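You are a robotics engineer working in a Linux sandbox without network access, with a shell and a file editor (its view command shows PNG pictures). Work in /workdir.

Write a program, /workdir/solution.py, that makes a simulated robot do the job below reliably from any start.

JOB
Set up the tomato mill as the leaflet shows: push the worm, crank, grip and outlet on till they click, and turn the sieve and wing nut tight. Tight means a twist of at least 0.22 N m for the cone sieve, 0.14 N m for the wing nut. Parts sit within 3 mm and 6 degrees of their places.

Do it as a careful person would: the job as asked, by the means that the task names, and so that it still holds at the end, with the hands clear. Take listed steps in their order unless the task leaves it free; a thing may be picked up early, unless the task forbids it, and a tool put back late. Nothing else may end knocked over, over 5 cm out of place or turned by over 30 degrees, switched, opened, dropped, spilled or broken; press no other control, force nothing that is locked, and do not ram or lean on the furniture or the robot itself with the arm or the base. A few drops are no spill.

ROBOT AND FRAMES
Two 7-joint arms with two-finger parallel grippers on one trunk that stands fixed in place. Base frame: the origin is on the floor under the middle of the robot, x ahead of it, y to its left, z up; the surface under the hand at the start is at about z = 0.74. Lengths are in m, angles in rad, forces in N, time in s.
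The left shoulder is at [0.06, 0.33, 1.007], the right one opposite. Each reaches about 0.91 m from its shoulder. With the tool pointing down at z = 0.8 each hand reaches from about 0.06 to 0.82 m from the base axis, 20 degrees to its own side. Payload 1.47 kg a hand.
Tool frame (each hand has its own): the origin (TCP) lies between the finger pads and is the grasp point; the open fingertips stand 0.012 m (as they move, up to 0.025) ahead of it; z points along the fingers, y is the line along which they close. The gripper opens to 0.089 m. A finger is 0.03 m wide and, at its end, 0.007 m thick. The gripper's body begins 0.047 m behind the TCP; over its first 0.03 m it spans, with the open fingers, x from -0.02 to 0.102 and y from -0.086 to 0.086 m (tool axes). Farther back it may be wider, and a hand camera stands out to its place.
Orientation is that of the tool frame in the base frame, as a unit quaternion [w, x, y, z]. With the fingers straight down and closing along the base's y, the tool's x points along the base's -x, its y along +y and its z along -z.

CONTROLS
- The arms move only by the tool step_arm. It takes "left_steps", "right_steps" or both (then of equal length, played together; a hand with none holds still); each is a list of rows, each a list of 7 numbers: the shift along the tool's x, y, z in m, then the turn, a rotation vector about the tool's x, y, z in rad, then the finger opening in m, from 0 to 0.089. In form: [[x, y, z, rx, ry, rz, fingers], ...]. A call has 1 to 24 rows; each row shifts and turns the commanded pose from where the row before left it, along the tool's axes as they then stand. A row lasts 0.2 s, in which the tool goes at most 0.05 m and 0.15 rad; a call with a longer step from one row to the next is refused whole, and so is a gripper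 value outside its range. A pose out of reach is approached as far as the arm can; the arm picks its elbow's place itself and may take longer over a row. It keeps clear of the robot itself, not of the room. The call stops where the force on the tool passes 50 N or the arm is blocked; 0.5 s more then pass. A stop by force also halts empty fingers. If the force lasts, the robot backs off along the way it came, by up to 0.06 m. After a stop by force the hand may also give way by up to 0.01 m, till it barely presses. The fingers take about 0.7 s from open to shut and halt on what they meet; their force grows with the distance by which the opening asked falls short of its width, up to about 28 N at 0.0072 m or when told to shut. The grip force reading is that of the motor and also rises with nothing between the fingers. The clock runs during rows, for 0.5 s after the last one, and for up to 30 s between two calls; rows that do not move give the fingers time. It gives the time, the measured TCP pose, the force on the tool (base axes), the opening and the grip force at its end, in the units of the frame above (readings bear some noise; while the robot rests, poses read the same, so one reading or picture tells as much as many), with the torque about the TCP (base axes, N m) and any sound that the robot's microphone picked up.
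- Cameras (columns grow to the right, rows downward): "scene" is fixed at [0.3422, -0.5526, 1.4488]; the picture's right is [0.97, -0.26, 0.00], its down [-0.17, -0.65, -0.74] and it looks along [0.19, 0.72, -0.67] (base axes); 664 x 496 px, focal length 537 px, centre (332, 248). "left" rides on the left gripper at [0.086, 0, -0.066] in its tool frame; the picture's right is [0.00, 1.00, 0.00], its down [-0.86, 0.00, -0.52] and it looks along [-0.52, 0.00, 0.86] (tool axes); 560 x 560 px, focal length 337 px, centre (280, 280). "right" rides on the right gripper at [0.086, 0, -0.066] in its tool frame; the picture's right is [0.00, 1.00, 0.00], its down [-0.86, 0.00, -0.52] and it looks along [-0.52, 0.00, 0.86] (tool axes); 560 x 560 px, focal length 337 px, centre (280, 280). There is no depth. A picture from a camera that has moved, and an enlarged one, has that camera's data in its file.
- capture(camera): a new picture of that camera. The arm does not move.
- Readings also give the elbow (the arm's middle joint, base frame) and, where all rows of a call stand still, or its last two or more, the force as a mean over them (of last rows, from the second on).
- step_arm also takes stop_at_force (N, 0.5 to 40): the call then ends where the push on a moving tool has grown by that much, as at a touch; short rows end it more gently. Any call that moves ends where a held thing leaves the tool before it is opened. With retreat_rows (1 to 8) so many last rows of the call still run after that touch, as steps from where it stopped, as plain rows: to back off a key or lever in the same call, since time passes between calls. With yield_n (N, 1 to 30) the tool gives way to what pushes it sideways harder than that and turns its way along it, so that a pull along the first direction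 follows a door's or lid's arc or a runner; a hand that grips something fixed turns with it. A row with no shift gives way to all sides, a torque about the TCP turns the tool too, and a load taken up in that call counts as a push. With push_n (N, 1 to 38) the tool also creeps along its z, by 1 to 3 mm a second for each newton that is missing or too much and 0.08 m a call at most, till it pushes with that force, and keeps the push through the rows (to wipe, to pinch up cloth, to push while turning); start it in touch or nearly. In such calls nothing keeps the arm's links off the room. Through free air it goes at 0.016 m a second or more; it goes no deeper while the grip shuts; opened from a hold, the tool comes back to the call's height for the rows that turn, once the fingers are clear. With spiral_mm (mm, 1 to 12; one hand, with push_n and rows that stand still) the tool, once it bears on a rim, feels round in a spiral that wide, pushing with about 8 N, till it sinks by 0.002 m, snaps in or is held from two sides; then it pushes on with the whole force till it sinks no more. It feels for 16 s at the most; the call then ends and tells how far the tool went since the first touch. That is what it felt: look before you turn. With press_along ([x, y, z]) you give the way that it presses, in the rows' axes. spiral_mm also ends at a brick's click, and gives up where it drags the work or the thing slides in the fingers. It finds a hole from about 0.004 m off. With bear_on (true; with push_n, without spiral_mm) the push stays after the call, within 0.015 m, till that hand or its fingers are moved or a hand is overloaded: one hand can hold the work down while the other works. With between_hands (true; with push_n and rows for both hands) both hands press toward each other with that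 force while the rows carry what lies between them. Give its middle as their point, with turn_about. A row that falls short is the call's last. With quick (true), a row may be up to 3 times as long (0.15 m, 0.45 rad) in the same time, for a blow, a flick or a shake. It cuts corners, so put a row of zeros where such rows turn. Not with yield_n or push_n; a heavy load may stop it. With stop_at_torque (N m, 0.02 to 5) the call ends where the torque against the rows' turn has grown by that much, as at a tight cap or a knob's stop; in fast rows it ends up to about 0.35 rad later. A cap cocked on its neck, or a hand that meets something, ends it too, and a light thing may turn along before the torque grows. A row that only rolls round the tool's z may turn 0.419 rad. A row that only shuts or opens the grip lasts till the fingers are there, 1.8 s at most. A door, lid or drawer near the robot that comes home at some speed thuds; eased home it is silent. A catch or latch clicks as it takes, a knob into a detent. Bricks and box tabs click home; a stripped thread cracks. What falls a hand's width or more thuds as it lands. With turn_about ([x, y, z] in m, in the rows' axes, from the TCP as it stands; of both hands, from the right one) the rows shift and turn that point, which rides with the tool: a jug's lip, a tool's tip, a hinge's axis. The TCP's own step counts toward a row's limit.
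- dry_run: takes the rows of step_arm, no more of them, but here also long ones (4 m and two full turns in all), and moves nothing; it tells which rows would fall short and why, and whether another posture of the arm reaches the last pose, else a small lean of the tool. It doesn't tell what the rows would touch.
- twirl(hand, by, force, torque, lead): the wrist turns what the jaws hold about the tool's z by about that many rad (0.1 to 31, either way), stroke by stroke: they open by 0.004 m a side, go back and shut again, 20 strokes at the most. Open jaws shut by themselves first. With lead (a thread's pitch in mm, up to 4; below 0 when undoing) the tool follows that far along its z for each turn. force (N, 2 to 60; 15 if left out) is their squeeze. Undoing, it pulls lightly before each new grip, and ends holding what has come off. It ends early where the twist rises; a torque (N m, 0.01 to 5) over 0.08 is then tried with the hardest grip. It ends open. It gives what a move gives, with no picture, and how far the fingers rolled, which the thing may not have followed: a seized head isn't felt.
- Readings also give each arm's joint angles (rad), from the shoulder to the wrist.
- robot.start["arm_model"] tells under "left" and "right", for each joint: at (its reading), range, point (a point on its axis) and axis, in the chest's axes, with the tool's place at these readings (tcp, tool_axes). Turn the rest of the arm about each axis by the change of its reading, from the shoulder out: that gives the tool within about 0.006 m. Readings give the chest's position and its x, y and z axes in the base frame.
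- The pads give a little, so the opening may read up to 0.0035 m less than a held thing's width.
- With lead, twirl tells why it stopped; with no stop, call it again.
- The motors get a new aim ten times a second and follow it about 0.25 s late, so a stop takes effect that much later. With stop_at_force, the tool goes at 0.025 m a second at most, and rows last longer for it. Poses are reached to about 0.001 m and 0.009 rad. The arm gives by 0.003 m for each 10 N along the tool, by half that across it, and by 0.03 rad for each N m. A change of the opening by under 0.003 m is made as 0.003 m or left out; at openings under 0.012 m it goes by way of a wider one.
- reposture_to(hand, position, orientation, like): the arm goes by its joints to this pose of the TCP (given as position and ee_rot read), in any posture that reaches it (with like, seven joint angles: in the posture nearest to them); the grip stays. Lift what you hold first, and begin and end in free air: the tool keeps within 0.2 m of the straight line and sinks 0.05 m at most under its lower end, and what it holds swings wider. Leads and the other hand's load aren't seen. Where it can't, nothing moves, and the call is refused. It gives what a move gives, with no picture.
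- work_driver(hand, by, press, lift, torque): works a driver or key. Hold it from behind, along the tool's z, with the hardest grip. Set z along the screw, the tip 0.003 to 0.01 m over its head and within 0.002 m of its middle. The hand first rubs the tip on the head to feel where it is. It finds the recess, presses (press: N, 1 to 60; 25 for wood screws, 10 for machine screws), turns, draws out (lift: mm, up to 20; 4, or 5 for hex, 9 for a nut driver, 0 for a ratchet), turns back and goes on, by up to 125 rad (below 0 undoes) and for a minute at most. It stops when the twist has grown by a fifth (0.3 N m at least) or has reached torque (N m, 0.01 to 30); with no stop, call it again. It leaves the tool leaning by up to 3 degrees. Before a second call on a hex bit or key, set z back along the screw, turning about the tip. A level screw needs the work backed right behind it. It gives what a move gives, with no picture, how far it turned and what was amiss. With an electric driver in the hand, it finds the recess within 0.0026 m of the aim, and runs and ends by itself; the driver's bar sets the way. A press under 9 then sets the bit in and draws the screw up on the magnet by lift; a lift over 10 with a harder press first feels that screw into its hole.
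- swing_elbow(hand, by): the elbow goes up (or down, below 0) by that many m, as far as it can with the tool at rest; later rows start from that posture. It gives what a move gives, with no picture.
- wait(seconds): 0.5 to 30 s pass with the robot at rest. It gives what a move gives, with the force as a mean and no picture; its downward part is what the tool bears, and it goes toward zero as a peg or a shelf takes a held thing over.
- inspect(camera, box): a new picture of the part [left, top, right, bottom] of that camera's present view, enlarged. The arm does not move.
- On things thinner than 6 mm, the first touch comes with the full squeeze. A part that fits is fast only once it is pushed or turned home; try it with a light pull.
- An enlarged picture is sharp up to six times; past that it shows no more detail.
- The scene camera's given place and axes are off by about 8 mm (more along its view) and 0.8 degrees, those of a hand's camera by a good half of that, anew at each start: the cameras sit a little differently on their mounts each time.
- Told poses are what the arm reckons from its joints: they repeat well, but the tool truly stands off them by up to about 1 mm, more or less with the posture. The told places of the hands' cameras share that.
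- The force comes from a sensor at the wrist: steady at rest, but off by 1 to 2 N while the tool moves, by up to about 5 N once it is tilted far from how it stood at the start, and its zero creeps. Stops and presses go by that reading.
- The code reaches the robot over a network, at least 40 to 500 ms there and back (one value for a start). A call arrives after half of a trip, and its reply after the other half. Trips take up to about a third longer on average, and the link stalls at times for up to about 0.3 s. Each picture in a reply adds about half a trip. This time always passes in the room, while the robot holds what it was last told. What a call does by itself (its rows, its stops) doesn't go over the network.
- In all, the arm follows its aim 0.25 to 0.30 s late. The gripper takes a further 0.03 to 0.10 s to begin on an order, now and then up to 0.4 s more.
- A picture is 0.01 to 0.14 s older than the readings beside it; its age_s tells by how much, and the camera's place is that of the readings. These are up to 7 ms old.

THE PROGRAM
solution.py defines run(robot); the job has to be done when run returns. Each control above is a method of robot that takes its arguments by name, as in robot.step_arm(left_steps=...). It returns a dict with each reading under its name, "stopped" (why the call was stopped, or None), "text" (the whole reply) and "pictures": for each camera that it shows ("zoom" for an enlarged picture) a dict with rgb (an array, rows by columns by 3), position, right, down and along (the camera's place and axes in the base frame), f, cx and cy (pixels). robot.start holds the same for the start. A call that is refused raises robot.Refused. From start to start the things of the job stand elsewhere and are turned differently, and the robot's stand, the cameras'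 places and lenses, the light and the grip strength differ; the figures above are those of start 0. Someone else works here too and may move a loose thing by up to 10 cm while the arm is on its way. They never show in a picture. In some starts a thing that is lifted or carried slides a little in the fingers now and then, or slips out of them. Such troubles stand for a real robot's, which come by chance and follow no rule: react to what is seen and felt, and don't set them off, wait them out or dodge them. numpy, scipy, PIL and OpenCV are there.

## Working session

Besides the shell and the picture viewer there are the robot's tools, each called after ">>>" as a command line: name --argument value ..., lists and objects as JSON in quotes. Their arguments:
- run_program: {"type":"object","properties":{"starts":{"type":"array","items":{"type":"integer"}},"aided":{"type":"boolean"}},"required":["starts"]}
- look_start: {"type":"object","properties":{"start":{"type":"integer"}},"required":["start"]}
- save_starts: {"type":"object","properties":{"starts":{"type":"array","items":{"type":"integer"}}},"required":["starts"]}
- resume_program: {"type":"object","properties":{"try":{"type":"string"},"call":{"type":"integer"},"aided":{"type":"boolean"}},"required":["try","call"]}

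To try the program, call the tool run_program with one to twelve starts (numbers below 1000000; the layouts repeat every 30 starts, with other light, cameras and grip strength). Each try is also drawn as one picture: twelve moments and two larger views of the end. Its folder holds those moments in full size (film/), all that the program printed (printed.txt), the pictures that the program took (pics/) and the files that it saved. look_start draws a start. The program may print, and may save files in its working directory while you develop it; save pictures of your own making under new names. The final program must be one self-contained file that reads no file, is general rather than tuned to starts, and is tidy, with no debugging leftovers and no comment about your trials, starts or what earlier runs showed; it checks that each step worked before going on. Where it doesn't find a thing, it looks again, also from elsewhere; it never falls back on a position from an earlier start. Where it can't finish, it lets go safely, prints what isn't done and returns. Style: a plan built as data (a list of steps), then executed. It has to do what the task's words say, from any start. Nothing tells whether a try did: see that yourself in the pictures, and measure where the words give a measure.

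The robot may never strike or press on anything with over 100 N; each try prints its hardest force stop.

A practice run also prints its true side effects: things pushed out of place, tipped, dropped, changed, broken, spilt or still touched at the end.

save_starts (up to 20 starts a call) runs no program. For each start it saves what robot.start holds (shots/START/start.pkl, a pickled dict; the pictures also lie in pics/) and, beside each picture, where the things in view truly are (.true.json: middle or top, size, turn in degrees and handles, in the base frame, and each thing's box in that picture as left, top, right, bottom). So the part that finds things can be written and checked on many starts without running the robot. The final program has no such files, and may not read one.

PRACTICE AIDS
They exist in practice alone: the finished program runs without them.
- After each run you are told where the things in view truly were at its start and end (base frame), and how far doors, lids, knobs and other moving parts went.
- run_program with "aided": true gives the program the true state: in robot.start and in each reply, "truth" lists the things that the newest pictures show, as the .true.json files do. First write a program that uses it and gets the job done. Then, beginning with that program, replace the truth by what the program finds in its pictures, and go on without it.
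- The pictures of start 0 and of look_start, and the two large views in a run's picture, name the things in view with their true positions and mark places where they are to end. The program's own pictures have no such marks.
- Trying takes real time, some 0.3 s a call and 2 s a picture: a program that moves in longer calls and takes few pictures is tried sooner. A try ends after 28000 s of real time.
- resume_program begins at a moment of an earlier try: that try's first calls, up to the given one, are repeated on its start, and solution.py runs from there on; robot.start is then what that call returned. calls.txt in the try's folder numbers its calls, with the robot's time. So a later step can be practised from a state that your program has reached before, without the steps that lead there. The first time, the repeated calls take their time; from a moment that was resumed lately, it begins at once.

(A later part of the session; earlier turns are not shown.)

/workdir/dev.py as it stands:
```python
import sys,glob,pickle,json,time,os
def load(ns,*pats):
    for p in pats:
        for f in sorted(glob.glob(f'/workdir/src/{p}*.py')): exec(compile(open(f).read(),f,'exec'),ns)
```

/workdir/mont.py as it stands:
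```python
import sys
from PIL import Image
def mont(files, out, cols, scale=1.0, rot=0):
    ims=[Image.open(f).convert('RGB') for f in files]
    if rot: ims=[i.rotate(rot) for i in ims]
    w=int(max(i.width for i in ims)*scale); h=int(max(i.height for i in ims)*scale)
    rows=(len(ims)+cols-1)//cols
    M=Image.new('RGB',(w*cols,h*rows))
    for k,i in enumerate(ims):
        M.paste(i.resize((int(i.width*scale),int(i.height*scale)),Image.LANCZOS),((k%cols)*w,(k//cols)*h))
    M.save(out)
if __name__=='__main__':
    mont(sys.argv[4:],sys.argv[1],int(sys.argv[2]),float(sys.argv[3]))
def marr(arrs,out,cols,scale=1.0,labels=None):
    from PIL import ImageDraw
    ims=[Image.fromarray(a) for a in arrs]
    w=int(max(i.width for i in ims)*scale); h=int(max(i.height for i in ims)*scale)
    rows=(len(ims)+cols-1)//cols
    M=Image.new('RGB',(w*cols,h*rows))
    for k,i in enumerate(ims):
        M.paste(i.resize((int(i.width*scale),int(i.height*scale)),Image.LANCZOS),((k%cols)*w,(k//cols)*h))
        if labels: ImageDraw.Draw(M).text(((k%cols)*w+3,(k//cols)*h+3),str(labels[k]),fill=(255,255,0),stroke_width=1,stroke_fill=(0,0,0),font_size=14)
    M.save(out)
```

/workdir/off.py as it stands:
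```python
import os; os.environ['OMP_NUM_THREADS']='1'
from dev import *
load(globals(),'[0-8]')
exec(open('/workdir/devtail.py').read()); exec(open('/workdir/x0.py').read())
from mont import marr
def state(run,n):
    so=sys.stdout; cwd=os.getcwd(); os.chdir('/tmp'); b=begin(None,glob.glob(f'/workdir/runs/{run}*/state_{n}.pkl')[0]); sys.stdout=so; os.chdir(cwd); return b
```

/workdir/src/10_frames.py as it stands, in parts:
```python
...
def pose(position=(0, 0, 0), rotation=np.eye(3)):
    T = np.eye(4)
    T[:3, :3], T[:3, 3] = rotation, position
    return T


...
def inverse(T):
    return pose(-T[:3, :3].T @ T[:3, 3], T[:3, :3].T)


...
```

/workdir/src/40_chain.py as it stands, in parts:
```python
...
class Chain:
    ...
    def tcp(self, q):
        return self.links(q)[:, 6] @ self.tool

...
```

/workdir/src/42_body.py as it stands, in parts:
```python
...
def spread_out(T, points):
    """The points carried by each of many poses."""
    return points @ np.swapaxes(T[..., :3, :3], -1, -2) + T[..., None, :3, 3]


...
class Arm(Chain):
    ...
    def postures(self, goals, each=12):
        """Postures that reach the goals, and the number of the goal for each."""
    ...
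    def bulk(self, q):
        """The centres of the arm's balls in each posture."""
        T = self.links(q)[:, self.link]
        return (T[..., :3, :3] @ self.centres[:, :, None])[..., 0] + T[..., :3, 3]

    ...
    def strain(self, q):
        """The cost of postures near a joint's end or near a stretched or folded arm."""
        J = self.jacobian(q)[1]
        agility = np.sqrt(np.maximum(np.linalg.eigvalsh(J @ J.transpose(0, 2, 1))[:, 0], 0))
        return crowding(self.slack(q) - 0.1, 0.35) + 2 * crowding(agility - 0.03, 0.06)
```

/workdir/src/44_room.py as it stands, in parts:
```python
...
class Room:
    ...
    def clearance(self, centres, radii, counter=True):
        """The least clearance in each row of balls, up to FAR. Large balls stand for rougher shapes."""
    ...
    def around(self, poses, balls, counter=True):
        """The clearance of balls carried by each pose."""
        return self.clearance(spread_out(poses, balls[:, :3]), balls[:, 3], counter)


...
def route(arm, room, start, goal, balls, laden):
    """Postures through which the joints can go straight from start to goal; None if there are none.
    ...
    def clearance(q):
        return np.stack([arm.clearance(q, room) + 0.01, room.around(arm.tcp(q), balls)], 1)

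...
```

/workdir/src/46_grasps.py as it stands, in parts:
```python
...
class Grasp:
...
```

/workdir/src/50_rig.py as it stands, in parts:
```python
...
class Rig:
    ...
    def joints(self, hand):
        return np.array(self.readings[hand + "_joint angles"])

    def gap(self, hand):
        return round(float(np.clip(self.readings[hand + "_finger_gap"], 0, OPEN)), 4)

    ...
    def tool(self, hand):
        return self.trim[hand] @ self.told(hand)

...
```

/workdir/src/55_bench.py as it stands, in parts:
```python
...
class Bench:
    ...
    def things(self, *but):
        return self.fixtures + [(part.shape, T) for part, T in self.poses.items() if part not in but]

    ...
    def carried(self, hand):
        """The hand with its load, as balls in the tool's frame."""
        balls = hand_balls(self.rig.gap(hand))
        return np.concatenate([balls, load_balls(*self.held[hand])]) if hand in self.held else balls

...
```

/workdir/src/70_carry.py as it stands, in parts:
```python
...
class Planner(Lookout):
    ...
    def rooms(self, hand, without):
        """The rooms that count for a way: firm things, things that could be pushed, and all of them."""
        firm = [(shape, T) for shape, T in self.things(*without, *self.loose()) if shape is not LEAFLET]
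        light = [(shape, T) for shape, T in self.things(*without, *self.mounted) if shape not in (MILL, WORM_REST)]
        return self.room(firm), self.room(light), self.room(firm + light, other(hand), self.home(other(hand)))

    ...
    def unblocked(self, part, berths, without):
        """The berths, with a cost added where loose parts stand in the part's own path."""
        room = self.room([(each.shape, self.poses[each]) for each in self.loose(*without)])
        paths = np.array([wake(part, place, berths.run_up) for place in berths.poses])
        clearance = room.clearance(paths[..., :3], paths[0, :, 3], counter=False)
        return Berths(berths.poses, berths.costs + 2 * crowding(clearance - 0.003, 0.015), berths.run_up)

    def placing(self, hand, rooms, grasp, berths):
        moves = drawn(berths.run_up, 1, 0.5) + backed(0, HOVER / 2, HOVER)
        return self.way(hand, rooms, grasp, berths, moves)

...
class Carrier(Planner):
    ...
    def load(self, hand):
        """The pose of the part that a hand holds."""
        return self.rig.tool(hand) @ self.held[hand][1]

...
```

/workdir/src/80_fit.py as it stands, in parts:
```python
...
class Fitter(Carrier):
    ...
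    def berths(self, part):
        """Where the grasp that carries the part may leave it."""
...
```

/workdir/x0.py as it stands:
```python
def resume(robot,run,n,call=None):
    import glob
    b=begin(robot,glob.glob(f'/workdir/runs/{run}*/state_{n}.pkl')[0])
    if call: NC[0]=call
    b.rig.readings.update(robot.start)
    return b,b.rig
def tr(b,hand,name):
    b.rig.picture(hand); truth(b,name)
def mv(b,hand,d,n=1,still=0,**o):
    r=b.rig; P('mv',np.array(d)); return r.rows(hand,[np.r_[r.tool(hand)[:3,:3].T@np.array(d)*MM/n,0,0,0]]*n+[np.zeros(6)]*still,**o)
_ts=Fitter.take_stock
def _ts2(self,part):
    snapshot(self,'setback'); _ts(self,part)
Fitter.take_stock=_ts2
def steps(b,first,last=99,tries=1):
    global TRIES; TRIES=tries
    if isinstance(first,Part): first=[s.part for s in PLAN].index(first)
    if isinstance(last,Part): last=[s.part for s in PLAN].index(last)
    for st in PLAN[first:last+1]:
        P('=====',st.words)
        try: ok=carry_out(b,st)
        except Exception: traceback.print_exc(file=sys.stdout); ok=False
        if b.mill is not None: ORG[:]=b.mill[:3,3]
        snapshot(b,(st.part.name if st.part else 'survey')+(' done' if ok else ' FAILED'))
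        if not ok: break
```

>>> run_program --starts '[1,2,3]' --aided true

```text
start 1: the program ran to its end; ended at 1093 s after 643 calls; force stops 0; side effects: none; picture: runs/049_start1/film.png
truly, at the start (base frame, m): brass bush middle [0.59, 0.159, 0.745], turned -16.0 degrees; red hopper middle [0.447, 0.643, 0.778], turned 162.0 degrees; beech pusher middle [0.48, 0.334, 0.796], turned 136.0 degrees; sauce dish middle [0.671, 0.673, 0.758], turned 100.0 degrees; skin cup middle [0.458, 0.255, 0.763], turned 5.0 degrees; white worm middle [0.397, 0.427, 0.766], turned 87.0 degrees; cone sieve middle [0.639, 0.543, 0.794], turned 164.0 degrees; skin outlet middle [0.72, 0.403, 0.759], turned 152.0 degrees; mill crank middle [0.494, 0.12, 0.752], turned 34.0 degrees; wing nut middle [0.345, 0.188, 0.753], turned 12.0 degrees; crank grip middle [0.718, 0.319, 0.768], turned 68.0 degrees; oak stave middle [0.495, 0.001, 0.801], turned -180.0 degrees; oak stave middle [0.495, -0.051, 0.801], turned -180.0 degrees; oak stave middle [0.535, 0.001, 0.801], turned -180.0 degrees; oak stave middle [0.535, -0.051, 0.801], turned -180.0 degrees; worm rest middle [0.397, 0.417, 0.751], turned -93.0 degrees
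truly, at the end (base frame, m): brass bush middle [0.6, 0.218, 0.87], turned -180.0 degrees; red hopper middle [0.601, 0.269, 0.945], turned 87.0 degrees; beech pusher middle [0.601, 0.269, 0.958], turned -179.0 degrees; sauce dish middle [0.601, 0.371, 0.758], turned 90.0 degrees; skin cup middle [0.6, 0.458, 0.763], turned -168.0 degrees; cone sieve middle [0.6, 0.371, 0.87], turned 0.0 degrees; skin outlet middle [0.6, 0.434, 0.87], turned 0.0 degrees; mill crank middle [0.6, 0.188, 0.825], turned 177.0 degrees; wing nut middle [0.6, 0.18, 0.87], turned 0.0 degrees; crank grip middle [0.6, 0.164, 0.78], turned -180.0 degrees; oak stave middle [0.495, -0.051, 0.801], turned -180.0 degrees; oak stave middle [0.495, 0.001, 0.801], turned -180.0 degrees; oak stave middle [0.535, -0.051, 0.801], turned -180.0 degrees; worm rest middle [0.397, 0.417, 0.751], turned -93.0 degrees; oak stave middle [0.535, 0.001, 0.801], turned -180.0 degrees; oak spacer middle [0.375, -0.12, 0.755], turned 90.0 degrees

start 2: the program ran to its end; ended at 1144 s after 673 calls; force stops 0; side effects: none; picture: runs/049_start2/film.png
truly, at the start (base frame, m): brass bush middle [0.71, 0.117, 0.745], turned 73.0 degrees; red hopper middle [0.427, 0.629, 0.778], turned -71.0 degrees; beech pusher middle [0.637, 0.107, 0.796], turned -113.0 degrees; sauce dish middle [0.711, 0.556, 0.758], turned -45.0 degrees; skin cup middle [0.543, 0.343, 0.763], turned 157.0 degrees; white worm middle [0.398, 0.385, 0.766], turned 87.0 degrees; cone sieve middle [0.505, 0.458, 0.794], turned -178.0 degrees; skin outlet middle [0.668, 0.374, 0.759], turned -119.0 degrees; mill crank middle [0.527, 0.253, 0.752], turned 6.0 degrees; wing nut middle [0.539, 0.155, 0.753], turned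 41.0 degrees; crank grip middle [0.445, 0.115, 0.768], turned 44.0 degrees; worm rest middle [0.397, 0.374, 0.751], turned -93.0 degrees; oak stave middle [0.545, -0.049, 0.801], turned -180.0 degrees; oak stave middle [0.545, -0.101, 0.801], turned -180.0 degrees; oak stave middle [0.585, -0.049, 0.801], turned -180.0 degrees; oak stave middle [0.585, -0.101, 0.801], turned -180.0 degrees
truly, at the end (base frame, m): brass bush middle [0.65, 0.168, 0.87], turned 0.0 degrees; red hopper middle [0.65, 0.22, 0.945], turned -146.0 degrees; beech pusher middle [0.65, 0.219, 0.958], turned -157.0 degrees; sauce dish middle [0.65, 0.321, 0.758], turned 90.0 degrees; skin cup middle [0.65, 0.407, 0.763], turned 47.0 degrees; white worm middle [0.65, 0.244, 0.87], turned -180.0 degrees; cone sieve middle [0.65, 0.321, 0.87], turned 0.0 degrees; skin outlet middle [0.65, 0.384, 0.87], turned 0.0 degrees; mill crank middle [0.65, 0.138, 0.825], turned 2.0 degrees; wing nut middle [0.65, 0.13, 0.87], turned 0.0 degrees; crank grip middle [0.65, 0.114, 0.78], turned -180.0 degrees; oak stave middle [0.545, -0.101, 0.801], turned -180.0 degrees; oak stave middle [0.545, -0.049, 0.801], turned -180.0 degrees; worm rest middle [0.398, 0.374, 0.751], turned -92.0 degrees; oak spacer middle [0.425, -0.17, 0.755], turned 90.0 degrees; oak stave middle [0.585, -0.101, 0.801], turned -180.0 degrees

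start 3: the program ran to its end; ended at 1156 s after 642 calls; force stops 1, the hardest at 65 N; side effects: none; picture: runs/049_start3/film.png
truly, at the start (base frame, m): brass bush middle [0.436, -0.072, 0.745], turned 92.0 degrees; red hopper middle [0.343, 0.476, 0.778], turned -11.0 degrees; beech pusher middle [0.522, 0.015, 0.796], turned 153.0 degrees; sauce dish middle [0.599, 0.465, 0.758], turned -171.0 degrees; skin cup middle [0.434, 0.276, 0.763], turned 142.0 degrees; white worm middle [0.304, 0.24, 0.766], turned 101.0 degrees; cone sieve middle [0.558, 0.265, 0.794], turned 69.0 degrees; skin outlet middle [0.643, 0.266, 0.759], turned -108.0 degrees; mill crank middle [0.347, 0.07, 0.752], turned -11.0 degrees; wing nut middle [0.614, -0.054, 0.753], turned 153.0 degrees; crank grip middle [0.417, 0.146, 0.768], turned 33.0 degrees; oak stave middle [0.445, -0.149, 0.801], turned -180.0 degrees; oak stave middle [0.485, -0.149, 0.801], turned -180.0 degrees; oak stave middle [0.525, -0.149, 0.801], turned -180.0 degrees; oak stave middle [0.565, -0.149, 0.801], turned -180.0 degrees; oak stave middle [0.445, -0.201, 0.801], turned -180.0 degrees
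truly, at the end (base frame, m): brass bush middle [0.55, 0.068, 0.87], turned -1.0 degrees; red hopper middle [0.55, 0.119, 0.945], turned -126.0 degrees; beech pusher middle [0.55, 0.119, 0.958], turned 153.0 degrees; sauce dish middle [0.551, 0.222, 0.758], turned 90.0 degrees; skin cup middle [0.551, 0.307, 0.763], turned 2.0 degrees; cone sieve middle [0.55, 0.221, 0.87], turned 0.0 degrees; skin outlet middle [0.55, 0.284, 0.87], turned 0.0 degrees; mill crank middle [0.55, 0.038, 0.825], turned 0.0 degrees; wing nut middle [0.55, 0.03, 0.87], turned -180.0 degrees; crank grip middle [0.551, 0.014, 0.78], turned 0.0 degrees; oak stave middle [0.445, -0.149, 0.801], turned -180.0 degrees; oak stave middle [0.485, -0.201, 0.801], turned -180.0 degrees; oak stave middle [0.485, -0.149, 0.801], turned -180.0 degrees; oak stave middle [0.525, -0.201, 0.801], turned -180.0 degrees; oak stave middle [0.525, -0.149, 0.801], turned -180.0 degrees; oak spacer middle [0.325, -0.27, 0.755], turned 90.0 degrees
```

```bash
cd /workdir; ./ov 049; ls runs/049_start3 | grep -v "jpg\|pkl"; cat runs/049_start3/printed.txt | tail -20 | cut -c1-400; grep -n "STOP" runs/049_start3/log.txt | grep -v "changed by as much\|torque grew\|sank" | cut -c1-420
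```

```text
## 049_start1
[ 40] survey 119/42; push the worm in till it clicks: there is no spot on which to set the worm
push the worm in till it clicks: there is no spot on which to set the worm
[126] worm 353/56; [152] bush 404/60; [214] crank 537/67; [302] wing nut 762/73; [320] REFUSED reposture_to was refused: it found no way there; nothing moved
[362] grip 926/106; [414] sieve 1075/110; [443] outlet 1143/115; [466] hopper 1186/121; [490] pusher 1251/129; set the cup under the outlet: the cup is 2.5 mm and 1 degrees off its place
[570] cup 1377/139; [595] dish 1434/143; see that the cup is still in its place: the cup is 4.1 mm and 1 degrees off its place
see that the cup is still in its place: the cup is 2.4 mm and 0 degrees off its place
[640] cup 1497/147;
## 049_start2
[ 41] survey 136/45; push the worm in till it clicks: there is no spot on which to set the worm
[105] worm 300/55; [157] bush 423/72; [221] crank 574/80; [331] wing nut 855/94; [386] grip 992/117; [435] sieve 1132/122; [462] outlet 1183/126; [484] hopper 1228/130; [509] pusher 1294/140; set the cup under the outlet: the cup is 2.1 mm and 1 degrees off its place
[597] cup 1443/150; [631] REFUSED reposture_to was refused: it found no way there; nothing moved
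[632] REFUSED reposture_to was refused: it found no way there; nothing moved
[645] dish 1565/167; see that the cup is still in its place: the cup is 3.4 mm and 2 degrees off its place
[669] cup 1615/170;
## 049_start3
[ 39] survey 119/39; push the worm in till it clicks: there is no spot on which to set the worm
push the worm in till it clicks: there is no spot on which to set the worm
push the worm in till it clicks: there is no spot on which to set the worm
push the worm in till it clicks: the worm is 2.6 mm and 1 degrees off its place
[172] worm 498/59; [221] bush 603/72; [268] crank 708/78; [381] wing nut 975/99; push the grip on till it clicks: the left arm stopped on its way: stopped (left hand): the force on the tool passed its limit at 65 N (the readings are from after the sto
[433] grip 1120/120; [484] sieve 1259/126; [517] outlet 1340/131; [539] hopper 1415/136; [562] pusher 1472/145; [587] cup 1518/148; [614] dish 1592/153; see that the cup is still in its place: the cup is 2.4 mm and 5 degrees off its place
[639] cup 1638/156;
calls.txt
film
film.png
log.txt
pics
printed.txt
solution.py
614:    415 t=764.4 reposture_to l  p=[-128.56   26.58  -51.25] F=[-9.1 -3.4  5.2] M=[-0.19 -1.29 -1.11] g=24.1/27.7 dq 0.54 STOP stops so far: 1, the hardest at 65 N | stopped (left hand): the force on the tool passed its limit at 65 N (the readings are from after the stop); the commanded pose is now the measured one
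```

View /workdir/runs/049_start3/film.png

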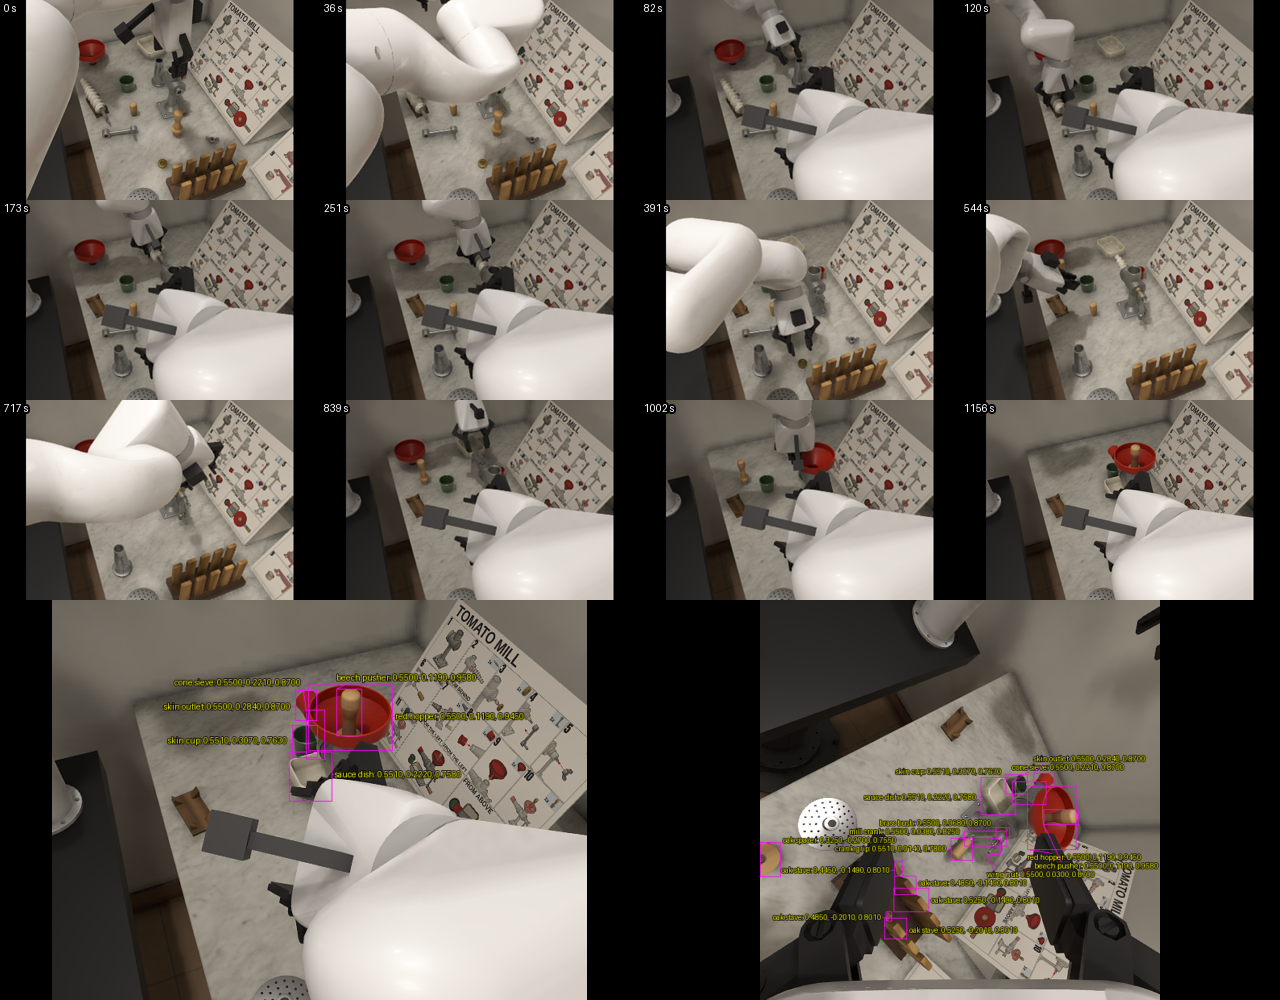

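```bash
cd /workdir && ./lg 049_start3 230 | sed -n '/> pick (worm/,/worm done/p' | grep -v "reposture\|wait\|close_look\|glance\|line_up" | sed -e 's/M=\[[^]]*\]//' | cut -c1-170 | sed -n '6,44p'
```

```text
 78 t=122.2 l {stop_at_force: 4} p=[-243.48 117.03 -92. ] F=[-0.2 0.4 -0.3]  g=55.9/0.0 
 79 t=123.9 l p=[-243.48 117.43 -92. ] F=[-0.2 0.6 -0.2]  g=39.6/27.6 
 80 t=125.5 l p=[-243.67 117.55 -51.8 ] F=[-0.4 0.3 -1.3]  g=39.6/27.7 
[ 81] load worm 0.5972546061226447 change in tool [ 0. 0. -0.61 0.04 -0.13 -0.05] middle [-247.1 121.47 -63.2 ]
[ 81] TRUTH white worm [-248. 121.05 -63.42] yaw 137.0 tilt 90 {}
[ 85] load worm 0.5878729228401925 change in tool [-0.03 -0.06 0.05 0.38 -0.08 0.14] middle [ 0.74 184.07 0.5 ]
[ 85] TRUTH white worm [ -0. 184.05 0.58] yaw -180.0 tilt 90 {}
 86 t=130.8 l p=[ -3.31 173.85 10.66] F=[-0.5 -0.1 -1.8]  g=39.6/27.9 
[ 86] > slide (left . . .)
 87 t=136.2 l {stop_at_force: 4} p=[ -3.01 125.55 10.66] F=[-0.5 0.1 -1.7]  g=39.6/28.0 
 88 t=141.6 l {stop_at_force: 4} p=[-3.3 78.25 10.86] F=[-0.3 0.3 -1.8]  g=39.6/27.8 
 89 t=142.7 l {stop_at_force: 4} p=[-3.1 74.25 11.56] F=[-0.4 0.2 -1.9]  g=39.6/27.8 
 90 t=144.9 l {push_n: 5.199490738265719, yield_n: 2} p=[-3.3 70.95 11.16] F=[-0.4 5. -2. ]  g=39.6/27.9 
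[ 90] < slide (left . . .) False cpu 0.0
 91 t=150.3 l {yield_n: 3} p=[ -3.21 163.85 10.96] F=[-0.6 0.4 -1.9]  g=39.6/27.5 
 92 t=151.9 l {yield_n: 3} p=[ -2.92 183.65 11.06] F=[-0.4 0.1 -1.5]  g=39.6/27.9 
[ 93] load worm 0.5930780502120945 change in tool [-0.01 0.16 -0.01 0.42 0.03 -0.1 ] middle [ 0.21 188.18 0.27]
[ 93] TRUTH white worm [ -0. 188.05 0.58] yaw 180.0 tilt 90 {}
 94 t=153.3 l p=[ -2.73 173.52 10.9 ] F=[ 0. 0.2 -1.9]  g=39.6/27.5 
[ 94] > slide (left . . .)
 95 t=158.7 l {stop_at_force: 4} p=[ -3.13 125.82 10.97] F=[-0.5 0.2 -1.7]  g=39.6/28.2 
 96 t=164.0 l {stop_at_force: 4} p=[-2.92 83.12 10.86] F=[ 0.2 -0.3 -0.4]  g=39.6/27.8 STOP | stopped in row 23 (left hand): dF
 97 t=166.2 l {push_n: 5.199490738265719, yield_n: 2} p=[-3.02 71.52 11.15] F=[ 0.1 0.9 -0.1]  g=39.6/27.8 
[ 97] < slide (left . . .) False cpu 0.0
 98 t=171.6 l {yield_n: 3} p=[ -3.03 165.42 10.89] F=[-0.8 0.3 -2. ]  g=39.6/28.1 
 99 t=173.2 l {yield_n: 3} p=[ -2.53 185.52 11.2 ] F=[-0.4 0.1 -1.6]  g=39.6/27.8 
[ 99] > put_down (left .)
push the worm in till it clicks: there is no spot on which to set the worm
[ 99] SNAPSHOT setback real 261s cpu 49s
[100] load worm 0.5730760118151169 change in tool [ 0.05 0.06 0.03 0.51 -0.07 0.05] middle [ -0.16 189.1 -0.02]
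[100] TRUTH white worm [ -1. 189.05 -0.42] yaw 179.0 tilt 90 {}
[100] > put_on (worm)
[101] load worm 0.5875367797174825 change in tool [-0.05 0.08 0.02 0.28 -0.07 -0.03] middle [ -0.16 188.84 -0.15]
[101] TRUTH white worm [ -1. 188.05 -0.42] yaw 179.0 tilt 90 {}
 102 t=176.9 l p=[ -2.05 173.47 11. ] F=[-0.8 0.2 -1.6]  g=39.6/28.0 
[102] > slide (left . . .)
 103 t=182.3 l {stop_at_force: 4} p=[ -2.99 125.07 10.65] F=[-0.5 0.2 -1.7]  g=39.6/27.5 
 104 t=185.7 l {stop_at_force: 4} p=[ -2.61 102.17 10.33] F=[-0.4 0.1 -1.9]  g=39.6/28.0 STOP | stopped in row 14 (left hand): dF
 105 t=187.9 l {push_n: 5.199490738265719, yield_n: 2} p=[-2.52 88.97 10.82] F=[-1.3 0.3 -0.7]  g=39.6/27.4 
```

```bash
cd /workdir && ./lg 049_start3 230 | sed -n '604,630p' | sed -e 's/M=\[[^]]*\]//' | cut -c1-200; sed -n '413,417p' runs/049_start3/calls.txt | cut -c1-400
```

```text
[416] load grip 0.7899254740270288 change in tool [ 0.1 -0.07 -0.06 0.04 -0.06 0.06] middle [-119.89 31.62 -70.92]
[416] TRUTH crank grip [-121. 31.05 -71.42] yaw 100.0 tilt 77 {}
[416] > put_on (grip)
[416] > line_up (left .)
 417 t=770.3 reposture_to l p=[ -89.71 -174.01 -1.72] F=[-0.8 -0.2 -0.7]  g=24.1/27.8 dq 0.02 stops so far: 1, the hardest at 65 N
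 418 t=771.4 reposture_to l p=[ -12.08 -158.83 -78.03] F=[-0.5 -0.6 -0.5]  g=24.1/27.6 dq 0.02 stops so far: 1, the hardest at 65 N
 419 t=772.5 wait l p=[ -12.48 -158.83 -78.03] F=[-0.8 -0.2 -0.6]  g=24.1/27.8 stops so far: 1, the hardest at 65 N
[420] load grip 0.7921419015096539 change in tool [-0.18 0.11 0.05 -0. -0.08 -0.19] middle [ 0.57 -146.92 -89.41]
[420] TRUTH crank grip [ -0. -146.95 -89.42] yaw 0.0 tilt 90 {}
 421 t=773.8 l p=[ -11.12 -155.24 -79.47] F=[-0.6 -0.3 -0.6]  g=24.1/27.8 | stops so far: 1, the hardest at 65 N
[421] < line_up (left .) . cpu 0.8
[421] > slide (left . . .)
 422 t=776.6 l {stop_at_force: 4} p=[ -11.26 -138.14 -78.84] F=[-1.2 0.3 0.4]  g=24.1/28.4 STOP | stops so far: 1, the hardest at 65 N | stopped in row 11 (left hand): dF
 423 t=778.8 l {push_n: 5.20058067594773, yield_n: 2} p=[ -10.88 -127.44 -78.52] F=[-1.9 -1.2 -0.1]  g=24.1/27.7 | stops so far: 1, the hardest at 65 N
 424 t=780.4 l {stop_at_force: 4} p=[ -11.3 -119.65 -78.71] F=[-0.5 -2.2 -0.6]  g=24.1/28.2 | stops so far: 1, the hardest at 65 N
 425 t=782.6 l {push_n: 5.20058067594773, yield_n: 2} p=[ -11.6 -119.45 -78.31] F=[ 0.1 -5.2 -1.3]  g=24.1/27.4 | stops so far: 1, the hardest at 65 N
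[425] < slide (left . . .) True cpu 0.0
[425] > click (grip)
 426 t=784.6 l {push_n: 8.20058067594773, yield_n: 2} p=[ -11.7 -119.25 -78.21] F=[-0.2 -7.9 -1.2]  g=24.1/27.8 | stops so far: 1, the hardest at 65 N
 427 t=786.6 l {push_n: 12.20058067594773, yield_n: 2} p=[ -11.9 -119.05 -78.11] F=[ 0.8 -12.5 -1.5]  g=24.1/27.8 | stops so far: 1, the hardest at 65 N
 428 t=788.6 l {push_n: 16.20058067594773, yield_n: 2} p=[ -11.9 -118.95 -78.01] F=[ 0.7 -15.6 -2.1]  g=24.1/28.3 | stops so far: 1, the hardest at 65 N
 429 t=790.6 l {push_n: 20.20058067594773, yield_n: 2} p=[ -11.8 -117.95 -77.71] F=[ 1.2 -18.8 -1.9]  g=24.1/27.6 | heard: snap | stops so far: 1, the hardest at 65 N
 430 t=793.3 l {push_n: 1.2005806759477307, yield_n: 2} p=[ -11.1 -118.25 -78.31] F=[-1.9 -2.1 1.7]  g=24.1/28.1 | stops so far: 1, the hardest at 65 N
 431 t=794.3 l p=[ -10.7 -117.24 -78.81] F=[-0.6 -0.3 -0.6]  g=35.9/0.1 | stops so far: 1, the hardest at 65 N
 432 t=796.1 l p=[ -53.18 -125.6 -37.21] F=[-0.5 -0.1 -0.2]  g=35.9/0.1 | stops so far: 1, the hardest at 65 N
[432] > check (grip)
[433] on mill grip 0.82 167 [-0.29 0.21 0.59] tilt 0.5 roll -14.8 middle [ 0.7 -105.49 -89.84]
413 760.0 s step_arm
414 760.1 s inspect
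415 764.4 s reposture_to
416 764.4 s inspect
417 770.3 s reposture_to
```

```bash
cd /workdir && ./lg 049_start3 330 | sed -n '583,603p' | sed -e 's/M=\[[^]]*\]//' | cut -c1-250; cat > t11.py <<'E'
from off import *; from off import _desc
b=state('049_start3',415); r=b.rig; arm=r.arms['left']
q=r.joints('left'); print(q, r.tool('left')); print(arm.low,arm.high)
room=b.room(b.things(),'right')
balls=b.carried('left'); c=room.clearance(spread_out(r.tool('left')[None],balls[:,:3])[0][:,None],balls[:,3:4]); k=np.argsort(c)[:3]; print(c[k]*1000,balls[k]*1000)
cs=arm.bulk(q)[0]; c=room.clearance(cs[:,None],arm.radii[:,None]); k=np.argsort(c)[:3]; print(c[k]*1000,arm.link[k],(cs[k]-ORG)*1000)
E
python t11.py; python - <<'E'
import pickle,numpy as np
np.set_printoptions(precision=2,suppress=True)
M=pickle.load(open('/workdir/runs/049_start3/meta.pkl','rb'))
for m in M:
    if m and m['n'] in (414,416,420): print(m['n'],m['told'])
E
```

```text
 402 t=745.6 l p=[-139.87 -91.42 -55.61] F=[-0.3 0.5 0.3]  g=36.3/0.0 
[403] close_look left grip 0.83 [380.17 76.97 752.24] moved [2.84 4.59]
[403] < set_aside (grip . .) True cpu 16.8
[403] < handling (grip . . ()) (Way(0.56 left w25 tilt82 at [-185. -17. -117.] z [-0.07 0.12 -0.99]) Way(0.28 left w25 tilt82 at [ 0. -78. -90.] z [ 0.7 0.14 -0.7 ])) cpu 0.5
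[403] > pick (grip Way(0.56 left w25 tilt82 at [-185. -17. -117.] z [-0.07 0.12 -0.99]))
 404 t=750.6 reposture_to l p=[-159.94 -62.05 -40.6 ] F=[-0.1 0.3 -0.4]  g=36.3/0.0 dq 0.03 
 405 t=751.7 wait l p=[-159.74 -61.95 -40.49] F=[ 0. 0.1 -0.2]  g=36.3/0.0 
 406 t=752.7 l p=[-159.74 -61.95 -40.49] F=[-0.1 0.3 -0.1]  g=40.3/0.0 
[407] close_look left grip 0.85 [379.89 77.26 752.12] moved [0.42 0.41]
[408] < glance (left) False cpu 0.1
[409] < glance (right) False cpu 0.1
 410 t=754.7 l p=[-160.67 -59.64 -54.12] F=[-0.4 0. -0.2]  g=40.3/0.1 
 411 t=757.2 l {stop_at_force: 5} p=[-164.6 -54.61 -101.52] F=[-0.1 0.2 -0.5]  g=40.3/0.0 
 412 t=758.2 l p=[-164.7 -54.61 -101.62] F=[-0.3 0.2 -0.3]  g=24.1/28.2 
 413 t=760.0 l p=[-164.99 -54.76 -61.12] F=[-0.1 0.2 -0.6]  g=24.1/28.5 
[414] load grip 0.7839112116381148 change in tool [-0.13 -0.03 -0.34 -0.01 -0.24 0.01] middle [-171.44 -42.36 -76.66]
[414] TRUTH crank grip [-172. -42.95 -76.42] yaw -151.0 tilt 90 {}
[414] > line_up (left .)
 415 t=764.4 reposture_to l p=[-128.56 26.58 -51.25] F=[-9.1 -3.4 5.2]  g=24.1/27.7 dq 0.54 STOP stops so far: 1, the hardest at 65 N | stopped (left hand): the force on the tool passed its limit at 65 N (the readings are from after the stop); the co
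push the grip on till it clicks: the left arm stopped on its way: stopped (left hand): the force on the tool passed its limit at 65 N (the readings are from after the stop); the commanded pose is now the measured one
[415] SNAPSHOT setback real 1072s cpu 119s
[ 1.12  0.2  -0.54  2.28 -0.2   0.9   0.49] [[ 0.97 -0.23 -0.03  0.42]
 [-0.21 -0.92  0.32  0.15]
 [-0.1  -0.31 -0.95  0.82]
 [ 0.    0.    0.    1.  ]]
[-3.05 -2.02 -3.05 -0.05 -3.05 -1.66 -3.05] [3.05 2.06 3.05 3.16 3.05 3.11 3.05]
[-3.53 18.1  24.18] [[ 86.     0.   -82.    21.  ]
 [ 81.     0.   -83.     7.  ]
 [ 75.67   0.   -86.56   7.  ]]
[-18.7   -2.91  36.3 ] [0 6 0] [[-490.8   211.15  -82.52]
 [ -43.26  -18.52   18.68]
 [-490.8   211.15  -27.52]]
414 [[-0.48  0.87 -0.06  0.39]
 [ 0.86  0.49  0.13  0.06]
 [ 0.14  0.01 -0.99  0.81]
 [ 0.    0.    0.    1.  ]]
416 [[ 0.97 -0.23 -0.02  0.42]
 [-0.21 -0.93  0.31  0.15]
 [-0.09 -0.3  -0.95  0.82]
 [ 0.    0.    0.    1.  ]]
420 [[-0.11  0.7   0.7   0.54]
 [ 0.99  0.01  0.15 -0.04]
 [ 0.1   0.71 -0.7   0.79]
 [ 0.    0.    0.    1.  ]]
```

```bash
cd /workdir && cat > t11.py <<'E'
from off import *; from off import _desc
import off
b=state('049_start3',415); r=b.rig; arm=r.arms['left']
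qs=r.joints('left')
M=pickle.load(open('/workdir/runs/049_start3/meta.pkl','rb'))
tool={m['n']:pose(m['eye']['offset'])@m['told'] for m in M if m}
T=tool[414]
Q,_=arm.postures(T[None],60)
c=arm.strain(Q)+0.02*Q**2@(1,3,1,0,2,0,0)
Q=Q[np.argsort(c)[:5]]
for q0 in Q:
    r.readings['left_joint angles']=q0.tolist(); 
    part,Tg=b.held['left']; grasp=Grasp(inverse(Tg),r.gap('left'),r.gap('left')+0.012)
    way=b.placing('left',b.rooms('left',()),grasp,b.unblocked(part,b.berths(part),()))
    room=b.room(b.things(),'right')
    path=route(arm,room,q0,way.posture,b.carried('left'),True)
    print('q0',q0); print(path); print('share at stop',(qs-q0)/(path[0]-q0),'dq',np.abs(qs-path[0]).max())
    q=np.linspace(q0,path[0],12); print((arm.tcp(q)[:,:3,3]-ORG).T*1000); print(room.around(arm.tcp(q),b.carried('left'))*1000)
E
python t11.py
```

```text
q0 [ 1.57  0.29 -0.87  2.29  0.22  0.81  2.62]
[[ 1.21  0.15 -0.48  2.36 -0.73  0.79  0.04]
 [ 0.86  0.44  0.03  2.02 -1.31  0.73 -2.71]
 [ 0.82  0.58 -0.01  1.93 -1.39  0.66 -2.67]]
share at stop [ 1.24  0.61  0.86 -0.09  0.44 -4.15  0.83] dq 0.5305276156675609
[[-164.63 -162.47 -159.69 -156.29 -152.32 -147.81 -142.8  -137.36 -131.54 -125.4  -119.03 -112.48]
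 [ -54.76  -46.18  -38.24  -30.98  -24.42  -18.6   -13.54   -9.26   -5.76   -3.06   -1.15   -0.04]
 [ -60.9   -61.58  -61.61  -61.02  -59.83  -58.07  -55.75  -52.88  -49.48  -45.55  -41.11  -36.16]]
[38.36 37.65 37.65 38.12 39.21 36.96 27.96 24.84 32.75 37.27 40.   40.  ]
q0 [ 1.58  0.29 -0.88  2.29  0.23  0.81  2.62]
[[ 1.21  0.15 -0.49  2.36 -0.73  0.79  0.04]
 [ 0.86  0.44  0.03  2.02 -1.31  0.73 -2.71]
 [ 0.82  0.58 -0.01  1.93 -1.39  0.66 -2.67]]
share at stop [ 1.26  0.64  0.89 -0.08  0.45 -4.01  0.82] dq 0.5281938918283025
[[-164.67 -162.58 -159.85 -156.51 -152.57 -148.08 -143.09 -137.65 -131.82 -125.67 -119.27 -112.68]
 [ -54.75  -46.07  -38.04  -30.71  -24.1   -18.23  -13.14   -8.83   -5.33   -2.64   -0.75    0.34]
 [ -60.97  -61.74  -61.84  -61.32  -60.19  -58.47  -56.18  -53.34  -49.95  -46.03  -41.58  -36.61]]
[38.3  37.49 37.41 37.81 38.85 37.17 28.07 24.63 32.47 37.26 40.   40.  ]
q0 [ 1.53  0.28 -0.83  2.29  0.2   0.81  2.64]
[[ 1.18  0.14 -0.46  2.36 -0.73  0.79  0.04]
 [ 0.86  0.44  0.03  2.02 -1.31  0.73 -2.71]
 [ 0.82  0.58 -0.01  1.93 -1.39  0.66 -2.67]]
share at stop [ 1.18  0.55  0.8  -0.1   0.42 -4.46  0.83] dq 0.5366892821137146
[[-164.63 -162.28 -159.34 -155.81 -151.73 -147.15 -142.11 -136.66 -130.86 -124.77 -118.47 -112.01]
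 [ -54.76  -46.44  -38.73  -31.66  -25.27  -19.58  -14.61  -10.38   -6.91   -4.19   -2.24   -1.04]
 [ -60.9   -61.32  -61.13  -60.35  -59.02  -57.14  -54.73  -51.81  -48.37  -44.44  -40.02  -35.12]]
[38.37 37.91 38.12 38.79 40.   36.67 27.77 25.44 33.54 37.38 40.   40.  ]
q0 [ 1.53  0.28 -0.83  2.29  0.2   0.81  2.64]
[[ 1.18  0.14 -0.46  2.36 -0.73  0.79  0.04]
 [ 0.86  0.44  0.03  2.02 -1.31  0.73 -2.71]
 [ 0.82  0.58 -0.01  1.93 -1.39  0.66 -2.67]]
share at stop [ 1.18  0.55  0.79 -0.1   0.42 -4.47  0.83] dq 0.5369648859340461
[[-164.62 -162.27 -159.32 -155.79 -151.71 -147.12 -142.08 -136.63 -130.83 -124.74 -118.44 -111.99]
 [ -54.76  -46.45  -38.75  -31.7   -25.31  -19.62  -14.66  -10.43   -6.96   -4.24   -2.29   -1.09]
 [ -60.9   -61.3   -61.1   -60.32  -58.98  -57.1   -54.69  -51.76  -48.32  -44.39  -39.97  -35.07]]
[38.37 37.93 38.14 38.83 40.   36.66 27.76 25.47 33.58 37.39 40.   40.  ]
q0 [ 1.62  0.31 -0.92  2.29  0.25  0.82  2.6 ]
[[ 1.24  0.16 -0.51  2.36 -0.72  0.79  0.03]
 [ 0.86  0.44  0.03  2.02 -1.31  0.73 -2.71]
 [ 0.82  0.58 -0.01  1.93 -1.39  0.66 -2.67]]
share at stop [ 1.31  0.7   0.95 -0.07  0.46 -3.57  0.82] dq 0.5207099355023628
[[-164.67 -162.78 -160.23 -157.03 -153.2  -148.8  -143.85 -138.43 -132.58 -126.39 -119.92 -113.25]
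 [ -54.75  -45.76  -37.46  -29.89  -23.09  -17.07  -11.87   -7.5    -3.97   -1.29    0.55    1.54]
 [ -60.97  -62.03  -62.39  -62.08  -61.12  -59.55  -57.37  -54.61  -51.27  -47.38  -42.93  -37.93]]
[38.3  37.19 36.86 37.03 37.91 37.42 28.43 23.58 31.57 37.2  40.   40.  ]
```

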